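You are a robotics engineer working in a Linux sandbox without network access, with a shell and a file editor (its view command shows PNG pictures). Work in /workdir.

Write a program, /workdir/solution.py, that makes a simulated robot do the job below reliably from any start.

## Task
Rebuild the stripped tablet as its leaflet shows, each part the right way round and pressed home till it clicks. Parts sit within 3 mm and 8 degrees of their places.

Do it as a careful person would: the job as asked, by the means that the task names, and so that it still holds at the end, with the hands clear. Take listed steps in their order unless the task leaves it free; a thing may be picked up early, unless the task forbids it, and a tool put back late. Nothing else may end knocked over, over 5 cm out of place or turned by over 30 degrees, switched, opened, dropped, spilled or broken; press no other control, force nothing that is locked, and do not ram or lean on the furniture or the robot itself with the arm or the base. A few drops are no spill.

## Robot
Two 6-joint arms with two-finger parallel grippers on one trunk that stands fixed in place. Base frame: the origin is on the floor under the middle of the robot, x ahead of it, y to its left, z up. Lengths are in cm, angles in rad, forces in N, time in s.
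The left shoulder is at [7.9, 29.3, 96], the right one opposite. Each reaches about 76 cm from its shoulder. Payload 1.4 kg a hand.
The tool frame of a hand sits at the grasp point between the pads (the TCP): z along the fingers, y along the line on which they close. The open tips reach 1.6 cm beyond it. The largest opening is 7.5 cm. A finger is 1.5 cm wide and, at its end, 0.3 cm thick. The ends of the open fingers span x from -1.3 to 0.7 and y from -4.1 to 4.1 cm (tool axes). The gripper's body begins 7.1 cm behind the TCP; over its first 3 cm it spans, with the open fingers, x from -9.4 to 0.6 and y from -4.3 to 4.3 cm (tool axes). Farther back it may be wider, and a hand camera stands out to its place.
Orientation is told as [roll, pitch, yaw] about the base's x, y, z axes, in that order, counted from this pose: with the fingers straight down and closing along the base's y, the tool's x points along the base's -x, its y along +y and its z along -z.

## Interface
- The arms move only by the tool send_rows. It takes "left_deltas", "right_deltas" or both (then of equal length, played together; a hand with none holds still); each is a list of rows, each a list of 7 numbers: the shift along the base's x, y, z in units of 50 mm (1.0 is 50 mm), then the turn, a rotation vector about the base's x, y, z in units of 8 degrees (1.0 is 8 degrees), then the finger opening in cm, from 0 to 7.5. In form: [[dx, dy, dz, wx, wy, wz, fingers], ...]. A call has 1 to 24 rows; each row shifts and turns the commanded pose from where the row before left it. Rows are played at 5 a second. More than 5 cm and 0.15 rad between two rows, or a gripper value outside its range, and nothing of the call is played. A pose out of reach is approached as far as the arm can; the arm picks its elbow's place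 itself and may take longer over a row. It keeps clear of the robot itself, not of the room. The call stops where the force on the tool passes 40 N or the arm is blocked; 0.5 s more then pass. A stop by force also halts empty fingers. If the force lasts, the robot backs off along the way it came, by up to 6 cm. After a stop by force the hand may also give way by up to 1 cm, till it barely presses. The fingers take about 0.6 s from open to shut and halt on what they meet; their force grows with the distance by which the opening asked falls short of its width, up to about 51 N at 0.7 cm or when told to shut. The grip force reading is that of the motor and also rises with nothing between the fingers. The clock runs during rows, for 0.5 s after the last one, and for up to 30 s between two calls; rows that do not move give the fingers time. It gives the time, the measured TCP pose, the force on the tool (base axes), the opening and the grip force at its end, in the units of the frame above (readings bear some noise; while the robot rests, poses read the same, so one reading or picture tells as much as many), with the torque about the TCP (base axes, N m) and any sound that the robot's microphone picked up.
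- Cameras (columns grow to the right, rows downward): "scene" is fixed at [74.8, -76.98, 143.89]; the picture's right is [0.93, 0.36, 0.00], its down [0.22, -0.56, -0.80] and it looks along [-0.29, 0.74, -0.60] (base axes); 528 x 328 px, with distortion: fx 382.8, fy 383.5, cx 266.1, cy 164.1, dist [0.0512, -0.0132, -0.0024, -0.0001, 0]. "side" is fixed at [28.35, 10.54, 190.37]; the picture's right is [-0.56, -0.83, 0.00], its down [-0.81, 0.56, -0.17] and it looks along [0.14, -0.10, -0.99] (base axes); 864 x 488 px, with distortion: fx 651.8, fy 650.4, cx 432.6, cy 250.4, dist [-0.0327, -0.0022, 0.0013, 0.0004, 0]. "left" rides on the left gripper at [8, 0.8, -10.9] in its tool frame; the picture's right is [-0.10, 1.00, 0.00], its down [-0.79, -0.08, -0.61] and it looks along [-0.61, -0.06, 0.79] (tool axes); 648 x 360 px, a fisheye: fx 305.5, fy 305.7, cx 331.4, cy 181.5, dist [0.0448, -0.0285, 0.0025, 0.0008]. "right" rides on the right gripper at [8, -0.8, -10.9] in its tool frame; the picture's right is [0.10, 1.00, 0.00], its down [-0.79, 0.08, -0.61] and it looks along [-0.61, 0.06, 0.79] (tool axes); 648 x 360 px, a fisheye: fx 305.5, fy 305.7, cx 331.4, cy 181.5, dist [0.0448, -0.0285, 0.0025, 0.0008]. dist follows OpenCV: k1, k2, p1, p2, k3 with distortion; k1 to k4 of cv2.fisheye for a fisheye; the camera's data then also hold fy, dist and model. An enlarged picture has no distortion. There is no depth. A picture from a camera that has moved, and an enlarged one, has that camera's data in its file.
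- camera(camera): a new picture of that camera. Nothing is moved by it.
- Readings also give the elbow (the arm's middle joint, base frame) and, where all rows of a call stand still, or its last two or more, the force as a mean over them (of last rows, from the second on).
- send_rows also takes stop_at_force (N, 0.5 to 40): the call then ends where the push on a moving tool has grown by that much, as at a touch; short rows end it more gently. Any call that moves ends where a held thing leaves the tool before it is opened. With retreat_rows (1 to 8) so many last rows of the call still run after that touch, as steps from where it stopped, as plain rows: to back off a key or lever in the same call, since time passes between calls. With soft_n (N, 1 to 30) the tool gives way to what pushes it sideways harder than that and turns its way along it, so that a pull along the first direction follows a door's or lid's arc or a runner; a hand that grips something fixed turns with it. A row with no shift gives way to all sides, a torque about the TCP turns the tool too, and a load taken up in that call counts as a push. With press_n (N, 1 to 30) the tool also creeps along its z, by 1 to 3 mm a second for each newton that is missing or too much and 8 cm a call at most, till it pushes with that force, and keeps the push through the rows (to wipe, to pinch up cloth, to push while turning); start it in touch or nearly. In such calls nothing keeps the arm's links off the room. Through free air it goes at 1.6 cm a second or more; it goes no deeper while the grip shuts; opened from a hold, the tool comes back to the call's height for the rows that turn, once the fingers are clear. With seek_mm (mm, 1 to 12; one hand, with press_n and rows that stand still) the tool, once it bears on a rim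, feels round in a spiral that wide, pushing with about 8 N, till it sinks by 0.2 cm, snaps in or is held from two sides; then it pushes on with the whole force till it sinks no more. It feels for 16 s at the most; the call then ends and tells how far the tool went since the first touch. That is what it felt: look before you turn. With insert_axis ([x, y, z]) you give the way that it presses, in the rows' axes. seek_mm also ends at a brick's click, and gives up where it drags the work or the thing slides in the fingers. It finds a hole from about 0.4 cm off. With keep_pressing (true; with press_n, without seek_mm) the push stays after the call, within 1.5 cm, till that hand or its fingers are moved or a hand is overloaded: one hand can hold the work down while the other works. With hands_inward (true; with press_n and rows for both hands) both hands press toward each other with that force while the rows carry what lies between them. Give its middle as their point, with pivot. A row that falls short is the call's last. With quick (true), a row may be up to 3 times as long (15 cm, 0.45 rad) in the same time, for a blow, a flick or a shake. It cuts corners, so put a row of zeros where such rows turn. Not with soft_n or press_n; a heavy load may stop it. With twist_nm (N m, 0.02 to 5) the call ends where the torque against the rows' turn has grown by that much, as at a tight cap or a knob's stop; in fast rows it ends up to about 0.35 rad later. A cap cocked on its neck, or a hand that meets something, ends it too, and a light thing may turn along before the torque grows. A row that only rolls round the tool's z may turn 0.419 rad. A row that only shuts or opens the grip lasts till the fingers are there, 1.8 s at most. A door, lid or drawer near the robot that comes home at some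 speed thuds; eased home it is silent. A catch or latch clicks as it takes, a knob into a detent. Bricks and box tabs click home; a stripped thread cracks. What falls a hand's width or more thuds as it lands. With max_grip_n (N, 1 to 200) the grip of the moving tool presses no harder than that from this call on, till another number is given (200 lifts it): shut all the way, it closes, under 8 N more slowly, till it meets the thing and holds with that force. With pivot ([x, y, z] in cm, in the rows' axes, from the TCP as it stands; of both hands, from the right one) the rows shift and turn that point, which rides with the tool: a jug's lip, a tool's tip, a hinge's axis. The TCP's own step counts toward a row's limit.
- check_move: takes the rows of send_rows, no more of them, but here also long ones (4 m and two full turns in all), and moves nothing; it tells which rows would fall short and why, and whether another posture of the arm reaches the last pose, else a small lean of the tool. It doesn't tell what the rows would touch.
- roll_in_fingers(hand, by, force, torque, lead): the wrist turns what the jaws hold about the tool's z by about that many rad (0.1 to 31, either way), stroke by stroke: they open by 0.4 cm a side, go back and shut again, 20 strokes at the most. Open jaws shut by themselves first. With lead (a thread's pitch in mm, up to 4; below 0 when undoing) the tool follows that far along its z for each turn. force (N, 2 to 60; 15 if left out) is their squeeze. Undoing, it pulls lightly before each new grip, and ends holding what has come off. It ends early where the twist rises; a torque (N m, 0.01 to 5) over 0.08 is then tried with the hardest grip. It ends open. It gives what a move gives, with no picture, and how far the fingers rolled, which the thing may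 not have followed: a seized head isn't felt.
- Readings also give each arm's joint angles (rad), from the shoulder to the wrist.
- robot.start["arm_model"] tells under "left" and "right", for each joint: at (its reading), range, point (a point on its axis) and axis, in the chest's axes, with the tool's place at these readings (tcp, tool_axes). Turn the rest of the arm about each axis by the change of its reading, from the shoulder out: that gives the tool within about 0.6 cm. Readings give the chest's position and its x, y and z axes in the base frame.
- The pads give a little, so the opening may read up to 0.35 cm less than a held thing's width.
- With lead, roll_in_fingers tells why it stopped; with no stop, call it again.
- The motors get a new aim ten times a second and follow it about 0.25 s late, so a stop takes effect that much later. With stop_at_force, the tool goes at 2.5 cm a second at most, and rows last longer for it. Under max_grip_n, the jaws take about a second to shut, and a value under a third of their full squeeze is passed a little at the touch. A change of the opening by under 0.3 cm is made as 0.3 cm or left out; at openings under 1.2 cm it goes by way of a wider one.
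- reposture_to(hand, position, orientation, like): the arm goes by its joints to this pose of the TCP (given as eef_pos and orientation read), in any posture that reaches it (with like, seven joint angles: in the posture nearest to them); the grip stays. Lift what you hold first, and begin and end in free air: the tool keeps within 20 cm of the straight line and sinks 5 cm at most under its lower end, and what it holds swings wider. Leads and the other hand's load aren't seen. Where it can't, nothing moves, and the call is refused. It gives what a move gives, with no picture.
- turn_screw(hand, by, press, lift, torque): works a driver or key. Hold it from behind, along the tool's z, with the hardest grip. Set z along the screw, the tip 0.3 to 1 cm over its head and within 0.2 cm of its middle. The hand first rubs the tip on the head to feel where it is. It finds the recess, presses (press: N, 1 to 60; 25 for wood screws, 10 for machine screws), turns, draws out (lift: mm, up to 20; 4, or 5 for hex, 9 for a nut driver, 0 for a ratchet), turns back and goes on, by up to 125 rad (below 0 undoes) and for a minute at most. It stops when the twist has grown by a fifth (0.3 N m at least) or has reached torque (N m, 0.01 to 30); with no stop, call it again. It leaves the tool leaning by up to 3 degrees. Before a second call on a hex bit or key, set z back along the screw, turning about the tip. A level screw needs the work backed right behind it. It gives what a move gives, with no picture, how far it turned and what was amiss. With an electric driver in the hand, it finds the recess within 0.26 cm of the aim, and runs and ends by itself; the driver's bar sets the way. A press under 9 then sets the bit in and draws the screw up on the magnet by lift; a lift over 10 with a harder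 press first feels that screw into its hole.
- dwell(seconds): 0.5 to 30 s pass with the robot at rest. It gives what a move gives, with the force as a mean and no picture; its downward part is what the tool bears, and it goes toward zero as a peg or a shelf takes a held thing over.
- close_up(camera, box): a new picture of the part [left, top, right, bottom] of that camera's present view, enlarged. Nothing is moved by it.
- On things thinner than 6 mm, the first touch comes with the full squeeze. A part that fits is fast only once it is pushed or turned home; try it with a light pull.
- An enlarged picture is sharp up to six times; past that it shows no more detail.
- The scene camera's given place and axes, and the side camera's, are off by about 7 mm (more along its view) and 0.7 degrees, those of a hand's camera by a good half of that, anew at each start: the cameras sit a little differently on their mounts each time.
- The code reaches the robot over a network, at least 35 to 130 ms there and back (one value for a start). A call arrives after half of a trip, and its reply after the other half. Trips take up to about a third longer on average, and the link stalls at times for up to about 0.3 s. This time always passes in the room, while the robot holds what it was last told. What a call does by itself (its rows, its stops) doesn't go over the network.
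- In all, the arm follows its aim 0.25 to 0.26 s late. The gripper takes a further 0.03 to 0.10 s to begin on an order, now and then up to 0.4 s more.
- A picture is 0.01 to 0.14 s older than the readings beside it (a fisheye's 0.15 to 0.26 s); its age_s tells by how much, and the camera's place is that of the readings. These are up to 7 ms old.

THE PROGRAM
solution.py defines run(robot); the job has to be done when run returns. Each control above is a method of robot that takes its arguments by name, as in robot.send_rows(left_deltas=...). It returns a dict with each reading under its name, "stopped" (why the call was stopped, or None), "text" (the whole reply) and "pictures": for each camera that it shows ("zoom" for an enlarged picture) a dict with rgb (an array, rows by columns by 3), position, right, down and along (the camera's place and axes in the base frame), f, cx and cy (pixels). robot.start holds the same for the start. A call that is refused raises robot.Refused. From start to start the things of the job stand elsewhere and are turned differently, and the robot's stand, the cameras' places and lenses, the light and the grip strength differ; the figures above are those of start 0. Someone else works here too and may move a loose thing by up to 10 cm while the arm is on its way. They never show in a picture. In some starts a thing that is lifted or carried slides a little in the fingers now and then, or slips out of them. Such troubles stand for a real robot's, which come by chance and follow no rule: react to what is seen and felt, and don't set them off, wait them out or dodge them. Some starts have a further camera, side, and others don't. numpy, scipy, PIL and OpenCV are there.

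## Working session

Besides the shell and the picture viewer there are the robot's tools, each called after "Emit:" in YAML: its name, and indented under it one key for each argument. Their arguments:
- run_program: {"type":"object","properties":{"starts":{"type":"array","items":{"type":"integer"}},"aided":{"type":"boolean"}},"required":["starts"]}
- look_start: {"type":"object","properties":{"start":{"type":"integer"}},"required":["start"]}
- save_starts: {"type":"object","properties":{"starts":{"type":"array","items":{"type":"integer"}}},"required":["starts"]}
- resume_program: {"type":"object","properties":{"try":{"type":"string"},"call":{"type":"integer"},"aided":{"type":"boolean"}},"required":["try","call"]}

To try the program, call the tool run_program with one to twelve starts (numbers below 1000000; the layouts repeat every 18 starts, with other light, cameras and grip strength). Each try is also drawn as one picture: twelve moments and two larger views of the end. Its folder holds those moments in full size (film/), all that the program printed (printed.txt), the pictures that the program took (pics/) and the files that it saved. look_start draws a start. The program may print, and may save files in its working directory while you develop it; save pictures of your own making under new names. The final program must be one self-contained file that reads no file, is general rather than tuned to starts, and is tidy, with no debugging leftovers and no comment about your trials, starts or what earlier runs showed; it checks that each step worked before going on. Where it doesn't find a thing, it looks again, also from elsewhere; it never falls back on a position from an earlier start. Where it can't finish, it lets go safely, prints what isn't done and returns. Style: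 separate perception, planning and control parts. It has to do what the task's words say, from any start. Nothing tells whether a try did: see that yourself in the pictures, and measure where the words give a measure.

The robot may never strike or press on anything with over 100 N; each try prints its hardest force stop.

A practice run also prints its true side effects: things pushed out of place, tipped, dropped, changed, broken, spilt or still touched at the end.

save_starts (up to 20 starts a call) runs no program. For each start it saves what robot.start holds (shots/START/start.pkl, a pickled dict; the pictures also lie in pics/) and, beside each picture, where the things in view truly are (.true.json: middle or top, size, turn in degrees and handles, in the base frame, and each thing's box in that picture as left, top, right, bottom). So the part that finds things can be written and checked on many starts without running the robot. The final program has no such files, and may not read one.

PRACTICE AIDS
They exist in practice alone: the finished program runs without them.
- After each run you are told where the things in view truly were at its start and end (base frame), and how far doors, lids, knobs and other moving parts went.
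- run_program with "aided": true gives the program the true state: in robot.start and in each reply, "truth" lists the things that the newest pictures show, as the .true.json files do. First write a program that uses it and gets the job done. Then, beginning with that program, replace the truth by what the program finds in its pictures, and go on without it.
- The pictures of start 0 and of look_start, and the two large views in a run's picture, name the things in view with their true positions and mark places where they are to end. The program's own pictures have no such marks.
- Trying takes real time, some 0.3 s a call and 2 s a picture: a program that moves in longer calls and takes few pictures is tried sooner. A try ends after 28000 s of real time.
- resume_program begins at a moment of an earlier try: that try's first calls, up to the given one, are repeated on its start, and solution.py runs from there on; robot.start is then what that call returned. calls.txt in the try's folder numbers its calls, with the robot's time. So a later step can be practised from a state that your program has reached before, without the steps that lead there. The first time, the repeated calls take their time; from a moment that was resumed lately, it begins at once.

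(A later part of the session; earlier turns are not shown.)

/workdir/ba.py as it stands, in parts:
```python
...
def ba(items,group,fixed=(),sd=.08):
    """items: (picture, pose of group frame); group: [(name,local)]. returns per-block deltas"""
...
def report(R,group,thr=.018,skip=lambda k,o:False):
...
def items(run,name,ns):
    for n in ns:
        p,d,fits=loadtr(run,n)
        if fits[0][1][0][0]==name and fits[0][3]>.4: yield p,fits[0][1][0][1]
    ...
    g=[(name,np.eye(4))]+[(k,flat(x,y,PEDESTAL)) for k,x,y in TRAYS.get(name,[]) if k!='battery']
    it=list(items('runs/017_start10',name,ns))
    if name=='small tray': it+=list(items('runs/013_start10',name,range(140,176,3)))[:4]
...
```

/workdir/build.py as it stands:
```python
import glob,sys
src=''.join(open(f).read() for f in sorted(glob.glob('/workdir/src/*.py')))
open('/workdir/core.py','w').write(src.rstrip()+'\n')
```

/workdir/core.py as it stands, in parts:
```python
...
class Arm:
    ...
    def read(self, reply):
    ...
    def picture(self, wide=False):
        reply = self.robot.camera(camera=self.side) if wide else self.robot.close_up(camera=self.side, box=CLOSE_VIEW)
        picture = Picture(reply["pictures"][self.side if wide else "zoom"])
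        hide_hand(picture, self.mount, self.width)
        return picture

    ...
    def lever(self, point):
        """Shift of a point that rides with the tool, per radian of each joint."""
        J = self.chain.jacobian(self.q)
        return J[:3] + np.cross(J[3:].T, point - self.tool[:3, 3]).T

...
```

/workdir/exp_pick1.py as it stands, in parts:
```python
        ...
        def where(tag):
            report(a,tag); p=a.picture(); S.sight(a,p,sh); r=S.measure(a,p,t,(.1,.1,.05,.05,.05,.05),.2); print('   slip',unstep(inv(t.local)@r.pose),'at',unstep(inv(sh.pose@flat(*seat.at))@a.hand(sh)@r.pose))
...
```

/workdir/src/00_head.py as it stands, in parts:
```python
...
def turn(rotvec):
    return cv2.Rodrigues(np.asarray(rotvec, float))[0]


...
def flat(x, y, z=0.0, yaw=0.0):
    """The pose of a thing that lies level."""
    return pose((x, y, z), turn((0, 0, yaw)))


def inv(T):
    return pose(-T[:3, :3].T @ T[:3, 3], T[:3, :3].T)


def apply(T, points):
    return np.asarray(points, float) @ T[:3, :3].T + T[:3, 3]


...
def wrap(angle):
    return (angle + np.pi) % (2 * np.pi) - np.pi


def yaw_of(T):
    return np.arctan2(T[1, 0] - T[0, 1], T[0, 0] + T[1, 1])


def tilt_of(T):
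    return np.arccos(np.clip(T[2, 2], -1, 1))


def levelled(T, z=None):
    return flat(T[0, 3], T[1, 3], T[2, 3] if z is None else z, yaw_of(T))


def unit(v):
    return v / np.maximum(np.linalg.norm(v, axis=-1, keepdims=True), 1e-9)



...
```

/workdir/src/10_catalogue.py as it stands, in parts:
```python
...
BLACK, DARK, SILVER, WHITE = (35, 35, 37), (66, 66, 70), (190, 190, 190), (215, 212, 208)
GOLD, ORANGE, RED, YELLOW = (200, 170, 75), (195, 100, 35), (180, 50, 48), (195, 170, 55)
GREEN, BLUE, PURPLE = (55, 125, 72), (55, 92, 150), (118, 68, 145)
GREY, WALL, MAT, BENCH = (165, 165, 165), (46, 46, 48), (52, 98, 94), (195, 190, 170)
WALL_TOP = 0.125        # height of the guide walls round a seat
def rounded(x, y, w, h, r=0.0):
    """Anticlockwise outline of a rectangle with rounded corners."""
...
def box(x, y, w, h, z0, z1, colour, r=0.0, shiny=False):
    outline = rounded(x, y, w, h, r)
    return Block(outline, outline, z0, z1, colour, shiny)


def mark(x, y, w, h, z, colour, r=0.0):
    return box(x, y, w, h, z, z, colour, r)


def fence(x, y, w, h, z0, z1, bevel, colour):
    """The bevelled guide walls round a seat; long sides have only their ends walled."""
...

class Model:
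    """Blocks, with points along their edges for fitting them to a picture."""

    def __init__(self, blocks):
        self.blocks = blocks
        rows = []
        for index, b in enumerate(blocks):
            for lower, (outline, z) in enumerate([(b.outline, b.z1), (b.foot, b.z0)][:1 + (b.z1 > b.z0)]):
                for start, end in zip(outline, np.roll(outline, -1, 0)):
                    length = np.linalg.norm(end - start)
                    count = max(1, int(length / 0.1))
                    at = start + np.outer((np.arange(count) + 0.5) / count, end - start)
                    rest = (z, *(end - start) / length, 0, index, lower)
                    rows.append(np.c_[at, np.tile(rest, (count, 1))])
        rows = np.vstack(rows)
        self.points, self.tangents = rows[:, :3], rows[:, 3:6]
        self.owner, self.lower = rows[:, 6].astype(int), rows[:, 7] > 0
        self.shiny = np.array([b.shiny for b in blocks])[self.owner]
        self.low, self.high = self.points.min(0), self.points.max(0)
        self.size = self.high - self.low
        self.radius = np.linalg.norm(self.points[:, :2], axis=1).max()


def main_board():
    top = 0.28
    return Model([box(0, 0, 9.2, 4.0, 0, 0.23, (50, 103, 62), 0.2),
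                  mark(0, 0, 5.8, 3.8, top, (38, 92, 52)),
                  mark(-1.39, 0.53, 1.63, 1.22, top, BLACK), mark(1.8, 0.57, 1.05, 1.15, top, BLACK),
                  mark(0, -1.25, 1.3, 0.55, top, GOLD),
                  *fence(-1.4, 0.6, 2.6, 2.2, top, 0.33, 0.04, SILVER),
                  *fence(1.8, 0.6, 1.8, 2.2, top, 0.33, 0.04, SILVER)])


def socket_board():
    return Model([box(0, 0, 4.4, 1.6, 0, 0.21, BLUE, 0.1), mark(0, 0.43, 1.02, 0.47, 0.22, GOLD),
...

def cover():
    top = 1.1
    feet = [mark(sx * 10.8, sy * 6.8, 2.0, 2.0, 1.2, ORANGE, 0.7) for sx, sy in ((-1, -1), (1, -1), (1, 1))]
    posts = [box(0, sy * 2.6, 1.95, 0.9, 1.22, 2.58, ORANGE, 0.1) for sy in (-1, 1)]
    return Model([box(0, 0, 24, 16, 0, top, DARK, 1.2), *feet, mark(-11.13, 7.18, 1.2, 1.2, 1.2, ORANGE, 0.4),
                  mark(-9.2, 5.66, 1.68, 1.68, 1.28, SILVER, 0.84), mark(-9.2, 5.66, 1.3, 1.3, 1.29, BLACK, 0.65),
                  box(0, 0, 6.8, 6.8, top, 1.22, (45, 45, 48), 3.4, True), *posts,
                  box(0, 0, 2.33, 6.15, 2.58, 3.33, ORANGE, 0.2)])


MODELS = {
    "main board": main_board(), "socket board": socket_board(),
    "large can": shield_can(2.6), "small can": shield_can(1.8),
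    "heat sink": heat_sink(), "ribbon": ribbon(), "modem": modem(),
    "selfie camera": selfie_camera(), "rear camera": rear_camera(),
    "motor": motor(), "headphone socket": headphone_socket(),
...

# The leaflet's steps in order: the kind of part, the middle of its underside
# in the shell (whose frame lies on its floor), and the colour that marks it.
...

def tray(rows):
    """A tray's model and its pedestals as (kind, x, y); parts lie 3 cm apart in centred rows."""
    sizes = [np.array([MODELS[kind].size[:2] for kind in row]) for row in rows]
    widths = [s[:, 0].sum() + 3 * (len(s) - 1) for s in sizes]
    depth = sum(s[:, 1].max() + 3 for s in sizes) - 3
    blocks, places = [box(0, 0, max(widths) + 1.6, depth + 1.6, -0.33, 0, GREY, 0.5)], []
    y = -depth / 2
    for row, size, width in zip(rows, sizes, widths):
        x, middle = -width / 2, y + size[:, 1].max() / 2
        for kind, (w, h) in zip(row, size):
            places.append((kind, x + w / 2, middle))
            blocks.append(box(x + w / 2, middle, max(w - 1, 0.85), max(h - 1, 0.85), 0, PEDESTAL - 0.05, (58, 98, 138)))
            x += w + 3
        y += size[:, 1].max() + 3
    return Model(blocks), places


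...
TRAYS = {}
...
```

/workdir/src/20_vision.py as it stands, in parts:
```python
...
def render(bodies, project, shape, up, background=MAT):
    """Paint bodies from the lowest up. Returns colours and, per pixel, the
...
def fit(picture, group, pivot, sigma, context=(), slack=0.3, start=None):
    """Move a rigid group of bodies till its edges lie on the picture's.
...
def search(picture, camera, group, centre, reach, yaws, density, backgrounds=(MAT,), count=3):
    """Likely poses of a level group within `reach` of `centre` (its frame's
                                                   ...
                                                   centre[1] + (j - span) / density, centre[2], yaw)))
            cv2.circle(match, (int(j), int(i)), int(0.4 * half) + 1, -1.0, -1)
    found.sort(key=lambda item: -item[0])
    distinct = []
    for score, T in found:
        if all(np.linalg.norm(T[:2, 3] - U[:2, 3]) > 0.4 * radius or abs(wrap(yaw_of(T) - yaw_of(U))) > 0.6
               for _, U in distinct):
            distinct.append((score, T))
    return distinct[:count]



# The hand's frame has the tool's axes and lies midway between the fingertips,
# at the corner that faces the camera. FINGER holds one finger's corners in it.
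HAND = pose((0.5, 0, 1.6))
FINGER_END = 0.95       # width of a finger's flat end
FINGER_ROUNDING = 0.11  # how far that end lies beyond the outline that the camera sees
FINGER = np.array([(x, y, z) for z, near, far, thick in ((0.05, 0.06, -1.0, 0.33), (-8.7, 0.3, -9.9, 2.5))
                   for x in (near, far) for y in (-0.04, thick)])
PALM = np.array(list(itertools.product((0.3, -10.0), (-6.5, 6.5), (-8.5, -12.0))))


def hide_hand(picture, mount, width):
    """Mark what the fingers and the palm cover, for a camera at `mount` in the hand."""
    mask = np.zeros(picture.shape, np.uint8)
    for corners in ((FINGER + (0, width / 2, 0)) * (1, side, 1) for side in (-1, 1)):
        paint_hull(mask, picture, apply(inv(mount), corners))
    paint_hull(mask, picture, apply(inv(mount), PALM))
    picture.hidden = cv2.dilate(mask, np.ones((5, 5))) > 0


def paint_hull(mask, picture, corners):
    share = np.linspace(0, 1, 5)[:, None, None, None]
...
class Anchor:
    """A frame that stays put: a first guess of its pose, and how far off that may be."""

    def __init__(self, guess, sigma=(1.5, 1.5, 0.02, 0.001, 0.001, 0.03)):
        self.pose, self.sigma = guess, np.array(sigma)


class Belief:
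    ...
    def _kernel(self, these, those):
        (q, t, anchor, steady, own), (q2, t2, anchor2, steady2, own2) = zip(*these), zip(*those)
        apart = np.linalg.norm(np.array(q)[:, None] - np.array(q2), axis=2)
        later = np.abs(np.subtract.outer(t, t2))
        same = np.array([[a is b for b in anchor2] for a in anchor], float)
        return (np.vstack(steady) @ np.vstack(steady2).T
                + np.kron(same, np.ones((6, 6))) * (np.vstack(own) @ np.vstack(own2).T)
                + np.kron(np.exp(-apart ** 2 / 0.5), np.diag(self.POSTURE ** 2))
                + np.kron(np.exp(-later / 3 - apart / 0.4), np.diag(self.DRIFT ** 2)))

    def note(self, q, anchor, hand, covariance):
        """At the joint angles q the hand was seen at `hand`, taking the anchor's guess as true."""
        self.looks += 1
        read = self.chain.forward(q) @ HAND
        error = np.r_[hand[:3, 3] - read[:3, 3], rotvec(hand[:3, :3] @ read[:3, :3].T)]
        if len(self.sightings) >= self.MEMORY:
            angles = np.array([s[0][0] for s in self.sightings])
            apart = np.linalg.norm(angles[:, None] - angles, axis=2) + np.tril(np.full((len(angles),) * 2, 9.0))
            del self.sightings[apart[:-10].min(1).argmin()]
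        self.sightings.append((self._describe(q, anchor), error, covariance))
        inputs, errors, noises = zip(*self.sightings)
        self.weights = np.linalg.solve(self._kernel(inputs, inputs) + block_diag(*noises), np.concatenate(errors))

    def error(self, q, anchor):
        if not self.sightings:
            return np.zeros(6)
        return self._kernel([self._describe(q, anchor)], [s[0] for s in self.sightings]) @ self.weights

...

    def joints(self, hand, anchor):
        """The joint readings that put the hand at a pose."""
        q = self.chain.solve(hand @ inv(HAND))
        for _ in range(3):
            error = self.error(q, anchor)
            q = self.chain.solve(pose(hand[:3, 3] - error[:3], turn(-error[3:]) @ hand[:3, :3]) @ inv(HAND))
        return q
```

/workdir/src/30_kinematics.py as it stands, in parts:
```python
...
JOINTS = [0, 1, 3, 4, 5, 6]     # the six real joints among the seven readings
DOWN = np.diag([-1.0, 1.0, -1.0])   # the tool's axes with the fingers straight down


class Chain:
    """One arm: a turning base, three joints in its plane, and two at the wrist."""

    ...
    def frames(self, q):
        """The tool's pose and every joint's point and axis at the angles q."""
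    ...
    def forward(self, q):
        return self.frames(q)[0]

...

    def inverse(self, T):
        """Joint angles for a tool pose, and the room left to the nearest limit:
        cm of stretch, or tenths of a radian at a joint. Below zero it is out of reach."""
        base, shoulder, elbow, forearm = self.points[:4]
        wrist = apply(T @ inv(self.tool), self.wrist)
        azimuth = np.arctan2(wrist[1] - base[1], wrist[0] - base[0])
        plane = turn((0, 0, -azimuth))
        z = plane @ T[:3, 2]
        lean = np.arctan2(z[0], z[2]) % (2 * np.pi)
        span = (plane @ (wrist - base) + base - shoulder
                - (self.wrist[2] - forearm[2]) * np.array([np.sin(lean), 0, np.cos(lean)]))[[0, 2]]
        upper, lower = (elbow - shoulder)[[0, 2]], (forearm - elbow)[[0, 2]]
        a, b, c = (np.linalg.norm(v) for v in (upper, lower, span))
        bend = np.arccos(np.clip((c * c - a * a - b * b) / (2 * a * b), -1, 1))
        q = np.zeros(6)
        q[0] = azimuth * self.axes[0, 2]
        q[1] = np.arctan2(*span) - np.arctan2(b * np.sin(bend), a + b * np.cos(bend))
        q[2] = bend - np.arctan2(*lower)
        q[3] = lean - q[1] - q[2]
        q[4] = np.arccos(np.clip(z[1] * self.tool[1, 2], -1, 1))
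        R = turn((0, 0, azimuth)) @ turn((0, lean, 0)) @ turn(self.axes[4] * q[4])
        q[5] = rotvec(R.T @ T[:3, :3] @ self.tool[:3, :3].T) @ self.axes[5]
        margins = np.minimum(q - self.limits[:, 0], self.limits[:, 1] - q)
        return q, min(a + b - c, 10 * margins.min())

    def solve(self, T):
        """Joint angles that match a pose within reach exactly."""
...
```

View /workdir/v/b.png

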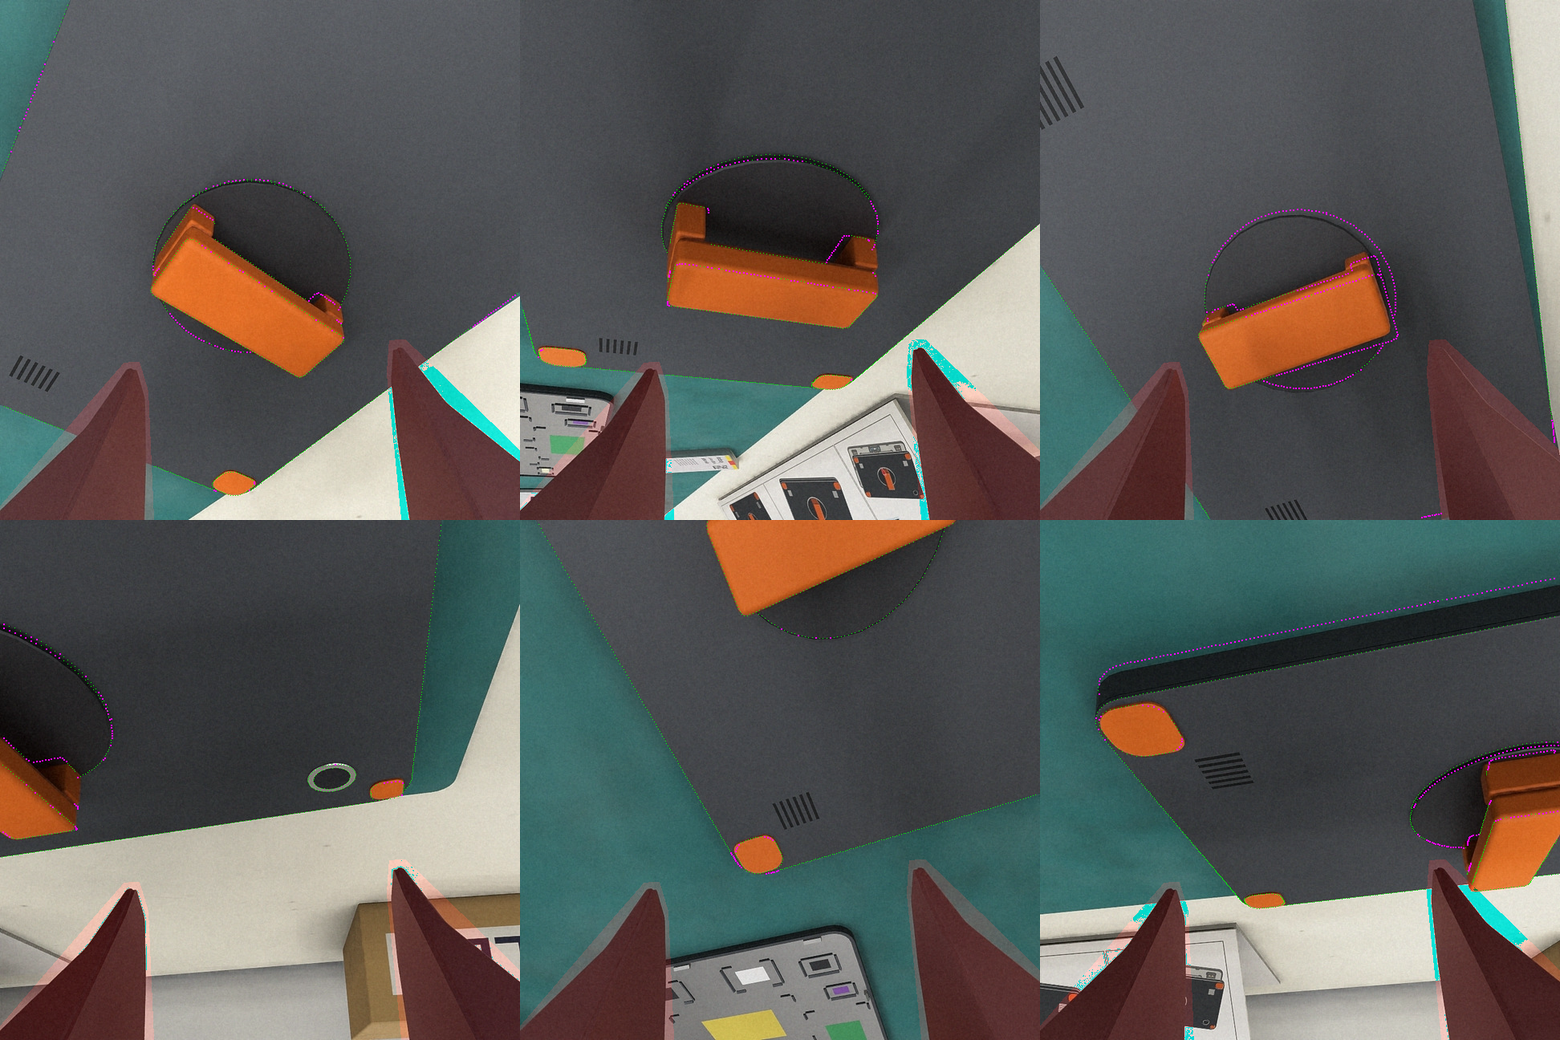

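```bash
cd /workdir && python - <<'E'
import re
s=open('src/10_catalogue.py').read()
a=s.index('def cover'); b=s.index('MODELS = {')
s=s[:a]+'''def cover():
    top = 0.9
    feet = [mark(sx * 10.78, sy * 6.8, 2.0, 2.0, 1.0, ORANGE, 0.7) for sx, sy in ((-1, -1), (1, -1), (1, 1))]
    posts = [box(0, sy * 2.62, 2.0, 0.8, 1.06, 2.37, ORANGE, 0.1) for sy in (-1, 1)]
    return Model([box(0, 0, 24, 16, 0, top, DARK, 1.2), *feet, mark(-11.13, 7.13, 1.2, 1.2, 1.0, ORANGE, 0.4),
                  mark(-9.2, 5.68, 1.68, 1.7, 1.07, SILVER, 0.85), mark(-9.2, 5.68, 1.3, 1.3, 1.09, BLACK, 0.65),
                  mark(0, 0, 6.84, 6.84, 1.06, (40, 40, 43), 3.42), *posts,
                  box(0, 0, 2.33, 6.15, 2.37, 3.1, ORANGE, 0.2)])


'''+s[b:]
open('src/10_catalogue.py','w').write(s)
E
python build.py && python ba.py cover | cut -c1-600
```

```text
0.92 0.85 0.92 0.89 0.80 0.70 0.81 0.69 0.92 0.50 0.50 0.55 0.33 0.40 0.88 0.87 0.85 0.86 0.95 0.94 0.86 0.86 0.78 0.80 pictures 24 mean score 0.768
cover : z0.90-0.025 z1.00-0.025 z1.06-0.087 z3.10+0.004 z2.37+0.021 z1.07-0.052 z1.09-0.042 [1 -10.78 -6.80 2.00 2.00>-0.04 +0.00 +0.00 -0.00] [4 -11.13 7.13 1.20 1.20>+0.01 -0.04 -0.00 +0.01] [5 -9.20 5.68 1.68 1.70>+0.01 +0.03 +0.01 +0.03] [6 -9.20 5.68 1.30 1.30>+0.01 +0.03 -0.01 -0.01] [7 0.00 0.00 6.84 6.84>+0.03 -0.00 +0.03 -0.01] [8 0.00 -2.62 2.00 0.80>+0.01 -0.03 -0.03 +0.02] [9 0.00 2.62 2.00 0.80>+0.00 +0.03 -0.00 -0.04]
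```

```bash
cd /workdir && python - <<'E'
s=open('src/10_catalogue.py').read()
s=s.replace("top = 0.9\n","top = 0.88\n").replace("2.0, 2.0, 1.0, ORANGE","2.0, 2.0, 0.97, ORANGE").replace("7.13, 1.2, 1.2, 1.0,","7.1, 1.2, 1.2, 0.97,").replace("5.68, 1.68, 1.7, 1.07","5.71, 1.7, 1.72, 1.02").replace("5.68, 1.3, 1.3, 1.09","5.71, 1.3, 1.3, 1.04").replace("6.84, 6.84, 1.06","6.86, 6.86, 0.99").replace("2.0, 0.8, 1.06, 2.37","2.0, 0.8, 1.0, 2.38").replace("6.15, 2.37, 3.1","6.15, 2.38, 3.1")
s=s.replace('''class Model:
    """Blocks, with points along their edges for fitting them to a picture."""
''','''class Model:
    """Blocks, with points along their edges for fitting and a relief for keeping clear."""

    CELL = 0.05
''')
s=s.replace('''        self.radius = np.linalg.norm(self.points[:, :2], axis=1).max()
''','''        self.radius = np.linalg.norm(self.points[:, :2], axis=1).max()
        self.corners = np.c_[rounded(0, 0, *self.size[:2]), np.zeros(4)]
        self.relief = np.full((self.size[1::-1] / self.CELL).astype(int) + 5, -9, np.float32)
        for b in blocks:
            cv2.fillConvexPoly(self.relief, self.cells(b.foot).astype(np.int32), b.z1)

    def cells(self, points):
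        return np.round((points[:, :2] - self.low[:2]) / self.CELL).astype(int) + 2

    def height(self, points):
        """The top surface's height over each point; far below where there is none."""
        column, row = np.clip(self.cells(points), 0, np.array(self.relief.shape[::-1]) - 1).T
        return self.relief[row, column]
''')
a=s.index('# The leaflet\'s steps in order'); b=s.index('def tray(')
s=s[:a]+'''# How a part is handled: the lowest and highest place of the fingertips above
# its underside, the size of what they close on, and where it is pressed home.
Handling = namedtuple("Handling", "tips size spots", defaults=(None, ((0, 0),)))
HANDLING = {
    "main board": Handling((-0.24, 0.02)),
    "socket board": Handling((-0.24, 0.02), spots=((0, -0.4),)),
    "large can": Handling((-0.14, 0.08)), "small can": Handling((-0.14, 0.08)),
    "heat sink": Handling((-0.14, 0.1)),
    "ribbon": Handling((-0.12, 0.14), spots=((0, 0), (0, 5.0), (0, -5.0))),
    "modem": Handling((-0.12, 0.14)),
    "selfie camera": Handling((0.0, 0.3)), "rear camera": Handling((0.1, 0.4)),
    "motor": Handling((-0.02, 0.26)), "headphone socket": Handling((0.02, 0.32)),
    "antenna": Handling((0.0, 0.3)), "speaker": Handling((0.1, 0.4)),
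    "battery": Handling((0.12, 0.4)),
    "cover": Handling((1.7, 2.2), (2.33, 6.15), ((0, 0), (-10, -6), (10, -6), (10, 6), (-10, 4))),
}

# The leaflet's steps in order: the kind of part, the middle of its underside
# in the shell (whose frame lies on its floor), and the colour that marks it.
Seat = namedtuple("Seat", "kind at colour")
SEATS = [
    Seat("main board", (0, 5.4, 0), GREEN), Seat("socket board", (0, -6.6, 0), BLUE),
    Seat("large can", (-1.4, 6.0, 0.23), None), Seat("small can", (1.8, 6.0, 0.23), None),
    Seat("heat sink", (0, 6.0, 0.5), None),
    Seat("ribbon", (0, -1.0, 0.23), None),
    Seat("modem", (-9.4, 1.4, 0), WHITE), Seat("selfie camera", (-6.4, 6.2, 0), PURPLE),
    Seat("rear camera", (-9.2, 5.6, 0), BLACK),
    Seat("motor", (8.4, -1.0, 0), RED), Seat("headphone socket", (10.6, 0.2, 0), GREEN),
    Seat("antenna", (7.4, 6.6, 0), (205, 190, 145)), Seat("antenna", (9.6, 3.6, 0), (205, 190, 145)),
    Seat("speaker", (-9.2, -5.0, 0), BLACK), Seat("speaker", (9.2, -5.0, 0), BLACK),
    Seat("battery", (-4.0, -1.2, 0), YELLOW), Seat("battery", (4.0, -1.2, 0), YELLOW),
    Seat("cover", (0, 0, 0.13), None),
]

PROUD = 0.11            # a part stands this far above its seat till it clicks
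MAT_TOP = 74.2          # height of the work mat
SHELL_FLOOR = 0.35      # the shell's floor above the mat
TRAY_FLOOR = 0.45       # a tray's floor above the mat
PEDESTAL = 0.72         # a part on its pedestal above the tray's floor


def shell():
    blocks = [box(0, 0, 24, 16, -SHELL_FLOOR, 0.13, WALL, 1.2), mark(0, 0, 23.56, 15.56, 0.02, GREY, 1.0)]
    for seat in SEATS:
        if seat.colour:
            (x, y, _), (w, h, _) = seat.at, MODELS[seat.kind].size
            blocks += [mark(x, y, 0.6 * w, 0.6 * h, 0, seat.colour), *fence(x, y, w, h, 0, WALL_TOP, 0.095, WALL)]
    for side in (-1, 1):
        blocks += [box(side * 11.7, y, 0.2, 1.0, 0, 0.38, WALL) for y in (-2.1, 5.9)]
        blocks += [box(side * 5.55, y, 1.0, 0.2, 0, 0.38, WALL) for y in (-7.7, 7.7)]
    return Model(blocks)


'''+s[b:]
open('src/10_catalogue.py','w').write(s)
E
python build.py && cat > t10.py <<'E'
from ba import *
ns=[n for n in range(1,147) if not 102<=n<=115]
g=[('shell',np.eye(4))]; R=ba(list(items('runs/017_start10','shell',ns)),g); report(R,g,thr=.01,skip=lambda k,o:MODELS[k].blocks[o].outline is not MODELS[k].blocks[o].foot)
E
python t10.py
```

```text
0.96 0.95 0.96 0.92 0.88 0.84 0.97 0.95 0.88 0.88 0.94 0.88 0.98 0.96 0.97 0.97 0.93 0.92 0.96 0.95 0.96 0.96 0.96 0.96 0.92 0.89 0.95 0.88 0.93 0.92 0.94 0.94 0.96 0.95 0.97 0.96 0.95 0.90 0.92 0.92 0.95 0.93 0.92 0.92 pictures 44 mean score 0.934
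shell : z0.13+0.002 z0.02+0.002 z0.12-0.009 z0.38-0.059 z-0.35-0.015 [1 0.00 0.00 23.56 15.56>+0.00 +0.01 +0.00 -0.00] [91 -11.70 -2.10 0.20 1.00>+0.07 -0.08 -0.03 +0.01] [92 -11.70 5.90 0.20 1.00>+0.04 -0.07 +0.00 +0.02] [93 -5.55 -7.70 1.00 0.20>+0.03 -0.00 -0.02 -0.00] [94 -5.55 7.70 1.00 0.20>-0.04 -0.03 -0.06 +0.01] [95 11.70 -2.10 0.20 1.00>+0.00 -0.08 +0.01 +0.02] [96 11.70 5.90 0.20 1.00>-0.01 -0.08 +0.02 +0.02] [97 5.55 -7.70 1.00 0.20>-0.04 -0.01 +0.02 +0.01] [98 5.55 7.70 1.00 0.20>-0.04 -0.03 +0.02 +0.02]
```

```bash
cd /workdir && python - <<'E'
s=open('src/10_catalogue.py').read()
s=s.replace("box(side * 11.7, y, 0.2, 1.0, 0, 0.38, WALL) for y in (-2.1, 5.9)","box(side * 11.68, y, 0.2, 1.0, 0, 0.32, WALL) for y in (-2.18, 5.82)").replace("box(side * 5.55, y, 1.0, 0.2, 0, 0.38, WALL) for y in (-7.7, 7.7)","box(side * 5.54, y, 1.0, 0.2, 0, 0.32, WALL) for y in (-7.7, 7.67)")
s=s.replace("    for side in (-1, 1):\n        blocks += [box(side * 11.68","    for side in (-1, 1):        # the clips for the cover\n        blocks += [box(side * 11.68")
open('src/10_catalogue.py','w').write(s)

s=open('src/00_head.py').read()
s=s[:s.index('def unit')]+'''def lifted(T, height):
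    return flat(0, 0, height) @ T


def apart(A, B):
    """Distance between two poses as seen from above."""
    return np.linalg.norm(A[:2, 3] - B[:2, 3])


def unit(v):
    return v / np.maximum(np.linalg.norm(v, axis=-1, keepdims=True), 1e-9)


class Setback(Exception):
    """A step did not go as meant; the job takes stock and tries again."""
def TRACE(*args): pass  # DEV
def LOG(*args): pass  # DEV
'''
open('src/00_head.py','w').write(s)

s=open('src/20_vision.py').read()
s=s.replace('''    return distinct[:count]



# The hand's''','''    return distinct[:count]


def likeness(picture, model, T):
    """How well the colours on a body's top match the picture's, from 0 to 1."""
    _, faces = render([(model, T)], picture.project, picture.shape, T[:3, 2])
    faces[picture.hidden] = -1
    ratios, areas = [], []
    for colour in sorted({b.colour for b in model.blocks}):
        tops = [2 * k for k, b in enumerate(model.blocks) if b.colour == colour]
        pixels = picture.rgb[np.isin(faces, tops)]
        if len(pixels) >= 12:
            ratios.append(np.log((np.median(pixels, 0) + 30) / np.add(colour, 30)))
            areas.append(len(pixels))
    if not ratios:
        return 0.0
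    ratios, weights = np.array(ratios), np.power(areas, 0.25)
    light = ratios.mean(1)
    tint = np.linalg.norm(ratios - light[:, None], axis=1)
    light -= np.clip(np.average(light, weights=weights), -0.35, 0.35)
    return float(np.exp(-np.average((tint / 0.3) ** 2 + (light / 0.5) ** 2, weights=weights)))


# The hand's''')
s=s.replace('''    def __init__(self, guess, sigma=(1.5, 1.5, 0.02, 0.001, 0.001, 0.03)):
        self.pose, self.sigma = guess, np.array(sigma)
''','''    def __init__(self, guess):
        self.pose, self.sigma = guess, np.array((1.5, 1.5, 0.1, 0.001, 0.001, 0.03))
''')
s=s.replace('''    def error(self, q, anchor):''','''    def knows(self, anchor):
        return any(inputs[2] is anchor for inputs, _, _ in self.sightings)

    def error(self, q, anchor):''')
s=s.replace('''    def joints(self, hand, anchor):
        """The joint readings that put the hand at a pose."""
        q = self.chain.solve(hand @ inv(HAND))
        for _ in range(3):
            error = self.error(q, anchor)
            q = self.chain.solve(pose(hand[:3, 3] - error[:3], turn(-error[3:]) @ hand[:3, :3]) @ inv(HAND))
        return q''','''    def tool(self, hand, anchor, rounds=3):
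        """The tool pose that the motors read when the hand is at a pose."""
        tool = hand @ inv(HAND)
        for _ in range(rounds):
            error = self.error(self.chain.inverse(tool)[0], anchor)
            tool = pose(hand[:3, 3] - error[:3], turn(-error[3:]) @ hand[:3, :3]) @ inv(HAND)
        return tool

    def joints(self, hand, anchor):
        return self.chain.solve(self.tool(hand, anchor))''')
# rename locals that shadow the new helper
s=s.replace("apart = np.linalg.norm(np.array(q)[:, None]","distance = np.linalg.norm(np.array(q)[:, None]").replace("np.exp(-apart ** 2 / 0.5)","np.exp(-distance ** 2 / 0.5)").replace("- apart / 0.4)","- distance / 0.4)")
s=s.replace("apart = np.linalg.norm(angles[:, None] - angles, axis=2) + np.tril(np.full((len(angles),) * 2, 9.0))\n            del self.sightings[apart[:-10].min(1).argmin()]","gaps = np.linalg.norm(angles[:, None] - angles, axis=2) + np.tril(np.full((len(angles),) * 2, 9.0))\n            del self.sightings[gaps[:-10].min(1).argmin()]")
open('src/20_vision.py','w').write(s.rstrip()+'\n')
E
cat > src/25_scene.py <<'E'


def spread(model):
    """The search's pixels per cm and step of yaw that suit a model's size."""
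    density = np.clip(12 / np.sqrt(model.radius), 2.0, 12.0)
    return density, 2.2 / (model.radius * density)


class Thing:
    """A model at a pose in an anchor's frame; while a hand holds it, in that hand's frame."""

    def __init__(self, kind, anchor, local=np.eye(4), firm=True):
        self.kind, self.model = kind, MODELS[kind]
        self.anchor, self.local, self.holder = anchor, local, None
        self.firm = firm        # it lies level at a known height
        self.fixed = False      # it has clicked home
        self.lost = False       # it has to be looked for, starting where it was

    @property
    def pose(self):
        return self.anchor.pose @ self.local

    def rest(self, anchor, T, firm):
        self.anchor, self.local, self.holder = anchor, inv(anchor.pose) @ T, None
        self.firm, self.lost = firm, False


class Scene:
    """Everything found so far, kept up to date from the hands' pictures."""

    def __init__(self):
        self.things, self.bases = [], {}

    def add(self, *arguments):
        self.things.append(Thing(*arguments))
        return self.things[-1]

    def add_base(self, name, T):
        """The shell, or a tray with the parts that belong on its pedestals."""
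        self.bases[name] = self.add(name, Anchor(T))
        for kind, x, y in TRAYS.get(name, []):
            if kind != "battery":
                self.add(kind, self.bases[name].anchor, flat(x, y, PEDESTAL))

    def move_anchor(self, anchor, T):
        moved = Anchor(levelled(T, anchor.pose[2, 3]))
        for thing in self.things:
            if thing.anchor is anchor:
                thing.anchor = moved

    def nearest_anchor(self, T):
        def distance(base):
            return np.linalg.norm(np.maximum(np.abs((inv(base.pose) @ T)[:2, 3]) - base.model.size[:2] / 2, 0))
        return min(self.bases.values(), key=distance).anchor

    def lying(self, skip=()):
        return [t for t in self.things if not t.holder and not t.lost and t not in skip]

    def ground(self, points, skip=()):
        """The height of whatever is topmost at each point, the mat at the least."""
        heights = np.full(len(points), MAT_TOP)
        for thing in self.lying(skip):
            T = thing.pose
            if np.linalg.norm(points[:, :2] - T[:2, 3], axis=1).min() < thing.model.radius + 0.5:
                local = apply(inv(T), points)
                heights = np.maximum(heights, points[:, 2] + thing.model.height(local) - local[:, 2])
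        return heights

    def under(self, model, T, skip=(), margin=0.0):
        """The ground's heights over a model's footprint, widened by a margin."""
        x, y = (np.linspace(-half, half, int(half / 0.2) + 3) for half in model.size[:2] / 2 + margin)
        return self.ground(apply(T, np.stack(np.broadcast_arrays(x[:, None], y, 0), -1).reshape(-1, 3)), skip)

    # -- looking

    def bodies(self, arm, camera, skip):
        """The known things but those to skip, in the camera's frame."""
        held = [(t.model, inv(arm.mount) @ t.local) for t in self.things if arm and t.holder is arm and t not in skip]
        return held + [(t.model, inv(camera) @ t.pose) for t in self.lying(skip)]

    def sight(self, arm, picture, anchor, skip=(), reach=0.0):
        """Tell the arm where it is from the things that rest on an anchor, searching for them
        within `reach` if need be. False if they don't show."""
        members = [t for t in self.lying(skip) if t.anchor is anchor and t.firm]
        believed = arm.hand(anchor)
        camera, pivot = believed @ arm.mount, flat(*believed[:3, 3])
        group = [(t.model, inv(pivot) @ t.pose) for t in members]
        context = self.bodies(arm, camera, members)
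        sigma = (2, 2, 2, 0.1, 0.1, 0.1)

        def starts():
            yield inv(camera) @ pivot, 0.5
            yield inv(camera) @ pivot, 1.5
            yaws = yaw_of(anchor.pose) + np.linspace(-0.16, 0.16, 5)
            for rise in (0, 1.2, -1.2, 2.4, -2.4) if reach else ():
                centre = anchor.pose[:3, 3] + (0, 0, rise)
                for _, T in search(picture, camera, [(t.model, t.local) for t in members], centre, reach, yaws, 3, count=2):
                    yield inv(camera) @ T @ inv(anchor.pose) @ pivot, 1.2

        best = None
        for guess, slack in starts():
            result = fit(picture, group, guess, sigma, context, slack)
            if slack > 1:
                result = fit(picture, group, guess, sigma, context, 0.3, result.pose)
            if best is None or result.score * result.count > best.score * best.count:
                best = result
            if best.score > 0.62 and best.count > 150:
                break
        TRACE("sight", arm, picture, [(m, best.pose @ P) for m, P in group], context, best)  # DEV
        if best.score < 0.5 or best.count < 150:
            return False
        hand = pivot @ inv(best.pose) @ inv(arm.mount)
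        if anchor is not self.bases["shell"].anchor and arm.belief.knows(anchor) and apart(hand, believed) > 2.0:
            self.move_anchor(anchor, believed @ inv(hand) @ anchor.pose)
            raise Setback("a tray has moved")
        arm.belief.note(arm.q, anchor, hand, best.covariance + np.diag(np.repeat([0.005, 0.0005], 3) ** 2))
        return True

    def measure(self, arm, picture, thing, expected, sigma, slack):
        """Fit a thing that is expected at a pose in its anchor's frame, or in the hand that
        holds it. The result's pose is in that same frame."""
        camera = arm.camera(thing.anchor)
        frame = inv(arm.mount) if thing.holder is arm else inv(camera) @ thing.anchor.pose
        context = self.bodies(arm, camera, [thing])
        result = fit(picture, [(thing.model, np.eye(4))], frame @ expected, sigma, context, slack)
        TRACE("measure " + thing.kind, arm, picture, [(thing.model, result.pose)], context, result)  # DEV
        quality = result.score * min(1.0, result.count / 25, 3 * likeness(picture, thing.model, result.pose))
        return result._replace(pose=inv(frame) @ result.pose, score=quality)

    def hunt(self, picture, camera, kind, centre, reach):
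        """Things of a kind that show within reach of a place and are not known yet, as (quality, pose)."""
        model = MODELS[kind]
        density, stride = spread(model)
        yaws = np.linspace(-np.pi, np.pi, int(2 * np.pi / stride), endpoint=False)
        group, eye, found = [(model, np.eye(4))], camera[:3, 3], []
        middle = np.r_[centre[:2], MAT_TOP + 0.5]
        for _, rough in search(picture, camera, group, middle, reach, yaws, density, (MAT, GREY), 8):
            ray = rough[:3, 3] - eye
            places = [pose(eye + ray * (z - eye[2]) / ray[2], rough[:3, :3]) for z in MAT_TOP + np.arange(0, 2.1, 0.2)]
            guess = next((T for T in places if T[2, 3] > np.percentile(self.under(model, T), 75) - 0.12), places[-1])
            result = max((fit(picture, group, inv(camera) @ guess @ flat(0, 0, 0, flip), (1, 1, 0.25, 0.07, 0.07, 0.2),
                              slack=2 / density) for flip in (0, np.pi)), key=lambda r: r.score * r.count)
            T = camera @ result.pose
            quality = result.score * min(1.0, result.count / 40) * likeness(picture, model, result.pose) ** 0.5
            TRACE("hunt %s q=%.2f" % (kind, quality), None, picture, [(model, result.pose)], [], result) if quality > 0.3 else 0  # DEV
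            known = any(apart(t.pose, T) < 0.6 * min(model.radius, t.model.radius) and t.kind == kind for t in self.lying())
            if quality > 0.4 and not known and tilt_of(T) < 0.6:
                found.append((quality, T))
        return sorted(found, key=lambda item: -item[0])
E
cat > src/35_planner.py <<'E'


def leaning(yaw, pitch, spin=0.0):
    """The hand's axes with the fingers leaning by `pitch` towards the direction `yaw`."""
    return turn((0, 0, yaw)) @ turn((0, -pitch, 0)) @ DOWN @ turn((0, 0, spin))


def self_clearance(tool):
    """How far the hand's camera stays from the robot's shoulders and platform."""
    x, y, z = apply(tool, CAMERA)
    return min(np.hypot(x - 6, abs(y) - 30) - 13, max(x - 20.5, z - 92))


Grip = namedtuple("Grip", "cost hand width")    # the hand's pose in the part's frame
Hold = namedtuple("Hold", "cost arm grip pose opening")     # a grip on a part at a pose
Poke = namedtuple("Poke", "cost arm hand tip")  # closed fingers; `tip` is their lowest point in the hand

CAMERA = (8.0, 0, -10.9)        # in the tool's frame
FINGER_THICKNESS = 0.35
BULK = np.array([(x, side * y, z) for side in (-1, 1) for x, y, z in (
    (0.3, 4.3, -8.7), (-9.9, 4.3, -8.7), (2, 6.5, -12), (-6, 6.5, -12), (11.3, 2.5, -10.2), (11.3, 0.5, -10.2))])
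BLADE = np.array([(x, 0, -depth) for depth in (0, 0.4, 1.0, 2.5)
                  for x in np.linspace(0, -FINGER_END - 1.02 * depth, 4)])


def grips(kind):
    """Every way of taking a part from above, the handiest first."""
    handling = HANDLING[kind]
    size = handling.size or MODELS[kind].size[:2]
    found = []
    for quarter, degrees in itertools.product(range(4), (0, 10, 20, 28, 34, 38, -10, -20, -30)):
        length, width = size[quarter % 2], size[1 - quarter % 2]
        if width > OPEN - 1:
            continue
        pitch, yaw = np.radians(degrees), quarter * np.pi / 2
        back = np.interp(degrees, (-30, -20, 0, 10, 20, 35), (0.9, 0.85, 0.5, 0.4, 0.25, 0.08))
        height = np.mean(handling.tips) + FINGER_END * max(0, -np.sin(pitch))
        for offset in (length / 2 - 1) * np.array((0, -0.5, 0.5, -1, 1) if length > 3.4 else (0,)):
            cost = np.interp(degrees, (-30, -10, 0, 10, 20, 28, 38), (3.5, 1.0, 0.1, 0, 0.4, 1.2, 3.0))
            cost += 0.35 * abs(offset) + 0.5 * (width > length + 1)
            hand = pose(turn((0, 0, yaw)) @ (offset - back, 0, height), leaning(yaw, pitch))
            found.append(Grip(cost, hand, width))
    return sorted(found, key=lambda grip: grip.cost)


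class Planner:
    """Chooses hands, grips and resting places by what they cost in reach and room."""

    HANDOVER = 5.0      # the cost of laying a part down on the way

    def __init__(self, scene, arms):
        self.scene, self.arms = scene, arms

    def stance(self, arm, hand, anchor, skip=()):
        """What it costs an arm to hold its hand at a pose; None if it can't."""
        if arm.chain.inverse(hand @ inv(HAND))[1] < -3:
            return None
        tool = arm.belief.tool(hand, anchor, 1)
        q, room = arm.chain.inverse(tool)
        if room < 0.55 or arm.chain.inverse(lifted(tool, 5))[1] < 0.3 or self_clearance(tool) < 0:
            return None
        bulk = apply(hand, BULK)
        if (bulk[:, 2] - self.scene.ground(bulk, skip)).min() < 0.35:
            return None
        return 1.2 * max(0, 2.5 - room) + 2 * max(0, abs(q[4] - np.pi / 2) - 0.6) + 0.15 * abs(q[5])

    def finger_room(self, thing, hand, width):
        """How far each finger can stand off a part before it meets something."""
        offsets = np.arange(0.06, 1.7, 0.12)
        points = np.array([BLADE + (0, side * (width / 2 + offset), 0) for offset in offsets for side in (-1, 1)])
        points = apply(hand, points.reshape(-1, 3))
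        ground = self.scene.ground(points, [thing])
        depth = np.where(ground > MAT_TOP, ground - points[:, 2], 0).reshape(len(offsets), -1).max(1)
        return np.r_[offsets[depth > 0.2], 1.8][0] - 0.06 - FINGER_THICKNESS

    def hold(self, arm, thing, grip, T, anchor, picking):
        """The hold of a grip on a thing at the pose T; None if the arm can't get there."""
        cost = self.stance(arm, T @ grip.hand, anchor, [thing])
        if cost is None:
            return None
        room = self.finger_room(thing, T @ grip.hand, grip.width)
        gap = np.clip(room - 0.2, 0.35, 1.0) if picking else np.clip(room - 0.15, 0.2, 0.8)
        cost += 2 * max(0, (0.9 if picking else 0.6) - room) + 25 * max(0, (0.35 if picking else 0.15) - room)
        return Hold(cost, arm, grip, T, min(OPEN, grip.width + 2 * gap))

    def holds(self, thing, T, anchor, picking, options=None):
        options = options or itertools.product(self.arms, grips(thing.kind))
        return [h for h in (self.hold(arm, thing, grip, T, anchor, picking) for arm, grip in options) if h]

    def landing(self, thing, start, goal, anchor):
        """The best hold with which a grip ends at the goal. A part that is out of
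        level reach is put down on its near edge and let fall flat."""
        options = []
        for roll in (0, 0.05, 0.1, 0.15, 0.2, 0.25, 0.3, 0.36):
            drop = start.grip.width * np.sin(roll)
            for side in (-1, 1) if roll else (1,):
                across = unit(start.grip.hand[:3, 1] * (1, 1, 0)) * side
                edge = pose(-across * start.grip.width / 2)
                T = goal @ edge @ pose(rot=turn(np.cross(across, (0, 0, roll)))) @ inv(edge)
                end = self.hold(start.arm, thing, start.grip, T, anchor, False)
                if end:
                    options.append(end._replace(cost=end.cost + 6 * drop + 12 * roll))
            if options and (not roll or len(options) > 2) or thing.kind != "main board":
                break
        return min(options, key=lambda h: h.cost, default=None)

    def resting_places(self, thing, off_shell):
        """Level, free places to lay a thing down for a while, with their anchors."""
        shell, model, places = self.scene.bases["shell"], thing.model, []
        if thing.kind == "cover":
            for name, yaw in itertools.product(TRAYS, np.radians(np.arange(0, 360, 30))):
                tray = self.scene.bases[name]
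                T = tray.pose @ flat(0, 0, 0, yaw)
                places.append((levelled(T, self.scene.under(model, T, [thing]).max() - 0.7), tray.anchor))
            return places
        spots = [(x, y) for x in range(-20, 21, 4) for y in (-12.5, 12.5)]
        spots += [(x, y) for x in (-17, 17) for y in (-8, -4, 0, 4)]
        spots += [] if off_shell else [(x, -1.2) for x in (-4, 0, 4)]
        for (x, y), yaw in itertools.product(spots, np.radians(np.arange(0, 360, 45))):
            T = shell.pose @ flat(x, y, 0, yaw)
            if np.abs(apply(flat(x, y, 0, yaw), model.corners)[:, 1]).max() < 16.5:
                heights = self.scene.under(model, T, [thing], 0.7)
                if np.ptp(heights) < 0.05:
                    places.append((levelled(T, heights.max()), shell.anchor))
        return places

    def route(self, thing, goal, held=None, aside=False):
        """The next leg of a thing's way to the goal as (hold at its start, hold at its end,
        the end's anchor, whether that is the goal); None if no hand can take it."""
        shell = self.scene.bases["shell"].anchor
        starts = [held] if held else self.holds(thing, thing.pose, thing.anchor, True)
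        starts = sorted((s._replace(cost=s.cost + s.grip.cost) for s in starts), key=lambda h: h.cost)
        best, bound = None, np.inf
        for start in () if aside else starts:
            end = self.landing(thing, start, goal, shell) if start.cost < bound else None
            if end and start.cost + end.cost < bound:
                best, bound = (start, end, shell, True), start.cost + end.cost
        if not starts or bound < starts[0].cost + self.HANDOVER + 2:
            return best
        lasts = [self.landing(thing, Hold(0, arm, grip, None, None), goal, shell)
                 for arm, grip in itertools.product(self.arms, grips(thing.kind))]
        lasts = sorted((h._replace(cost=h.cost + h.grip.cost) for h in lasts if h), key=lambda h: h.cost)
        for T, anchor in self.resting_places(thing, aside or thing.kind == "battery"):
            if not held and apart(T, thing.pose) < 3 and abs(wrap(yaw_of(T) - yaw_of(thing.pose))) < 0.4:
                continue
            onward = self.cheapest(thing, lasts, T, anchor, True, 20)
            rest = onward[0] if onward else 25 + 4 * abs(wrap(yaw_of(T) - yaw_of(goal))) + 0.2 * T[0, 3]
            rest += self.HANDOVER + 0.03 * apart(T, goal)
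            first = self.cheapest(thing, starts, T, anchor, False, bound - rest)
            if first:
                best, bound = (*first[1:], anchor, False), first[0] + rest
        return best

    def cheapest(self, thing, holds, T, anchor, picking, bound):
        """Of holds sorted by cost, the one whose grip also does best at T, as (cost, it, its hold at T)."""
        best = None
        for hold in holds:
            if hold.cost >= bound:
                break
            other = self.hold(hold.arm, thing, hold.grip, T, anchor, picking)
            if other and hold.cost + other.cost < bound:
                bound = hold.cost + other.cost
                best = bound, hold, other
        return best

    def poke(self, thing, point, force, prefer=None):
        """The best way to put closed fingers on a point of a thing and push down; None if there is none."""
        options = []
        for arm, degrees, swing, spin in itertools.product(
                self.arms, (0, 10, 20, 28, 34, 40, 46, 52), (0, -0.4, 0.4), np.radians(np.arange(-90, 91, 30))):
            outward = point - arm.chain.points[0]
            R = leaning(np.arctan2(outward[1], outward[0]) + swing, np.radians(degrees), spin)
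            ends = np.array([(x, y, 0) for x in (0, -FINGER_END) for y in (-0.33, 0.33)])
            tip = np.average(ends, 0, np.exp(-ends @ R[2] / 0.05))
            hand = pose(point - R @ tip, R)
            cost = (degrees / 20) ** 2 + abs(swing) + 0.4 * abs(spin) + 0.04 * np.hypot(*outward[:2])
            options.append(Poke(cost + 1.5 * (arm is not prefer), arm, hand, tip))
        best = None
        for option in sorted(options, key=lambda o: o.cost):
            if best and option.cost >= best.cost:
                break
            cost = self.stance(option.arm, option.hand, thing.anchor)
            if cost is None:
                continue
            chain = option.arm.chain
            q = chain.inverse(option.arm.belief.tool(option.hand, thing.anchor, 1))[0]
            aim = chain.forward(q - force * chain.lever(q, point)[2] / STIFFNESS)
            blade = apply(option.hand, np.vstack([BLADE + (0, y, 0) for y in (-0.5, 0.5)]))
            cost += option.cost + 10 * max(0, (self.scene.ground(blade, [thing]) - blade[:, 2]).max() + 0.05)
            cost += max(0, -self_clearance(aim)) + 5 * max(0, -chain.inverse(aim)[1])
            if best is None or cost < best.cost:
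                best = option._replace(cost=cost)
        return best

    def vantage(self, point, anchor, distance, arms=None, heading=None):
        """An arm and a hand pose from which a point shows in the middle of the close view."""
        best = None
        for arm, degrees, yaw, extra in itertools.product(
                arms or self.arms, (0, -12, 12, 24), np.radians(np.arange(-120, 121, 20)), (0, 6, 14)):
            cost = abs(degrees) / 12 + extra / 4 + 3 * abs(wrap(yaw - heading) if heading is not None else 0)
            cost += 0.02 * np.linalg.norm(point[:2] - arm.chain.points[0, :2]) + 0.5 * arm.parked
            if best and cost >= best[0]:
                continue
            R = leaning(yaw, np.radians(degrees))
            hand = pose(point - R @ (arm.mount[:3, 3] + (distance + extra) * SIGHT_LINE), R)
            stance = self.stance(arm, hand, anchor)
            if stance is not None and (best is None or cost + stance < best[0]):
                best = cost + stance, arm, hand
        return best and best[1:]
E
python - <<'E'
s=open('/workdir/src/30_kinematics.py').read()
s=s.replace('''DOWN = np.diag([-1.0, 1.0, -1.0])   # the tool's axes with the fingers straight down
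''','''DOWN = np.diag([-1.0, 1.0, -1.0])   # the tool's axes with the fingers straight down
OPEN = 7.5                      # the fingers' widest opening
STIFFNESS = np.array([8000, 8000, 8000, 1000, 1000, 1000.0])    # of the joints, in N cm per radian
SIGHT_LINE = np.array([-0.41, 0, 0.91])     # through the middle of the close view, in the hand's axes
''')
s=s.replace('''    def inverse(self, T):''','''    def lever(self, q, point):
        """Shift of a point that rides with the tool, per radian of each joint."""
        _, points, axes = self.frames(q)
        return np.cross(axes, point - points).T

    def inverse(self, T):''')
open('/workdir/src/30_kinematics.py','w').write(s.rstrip()+'\n')
E
```

```text
(no output)
```

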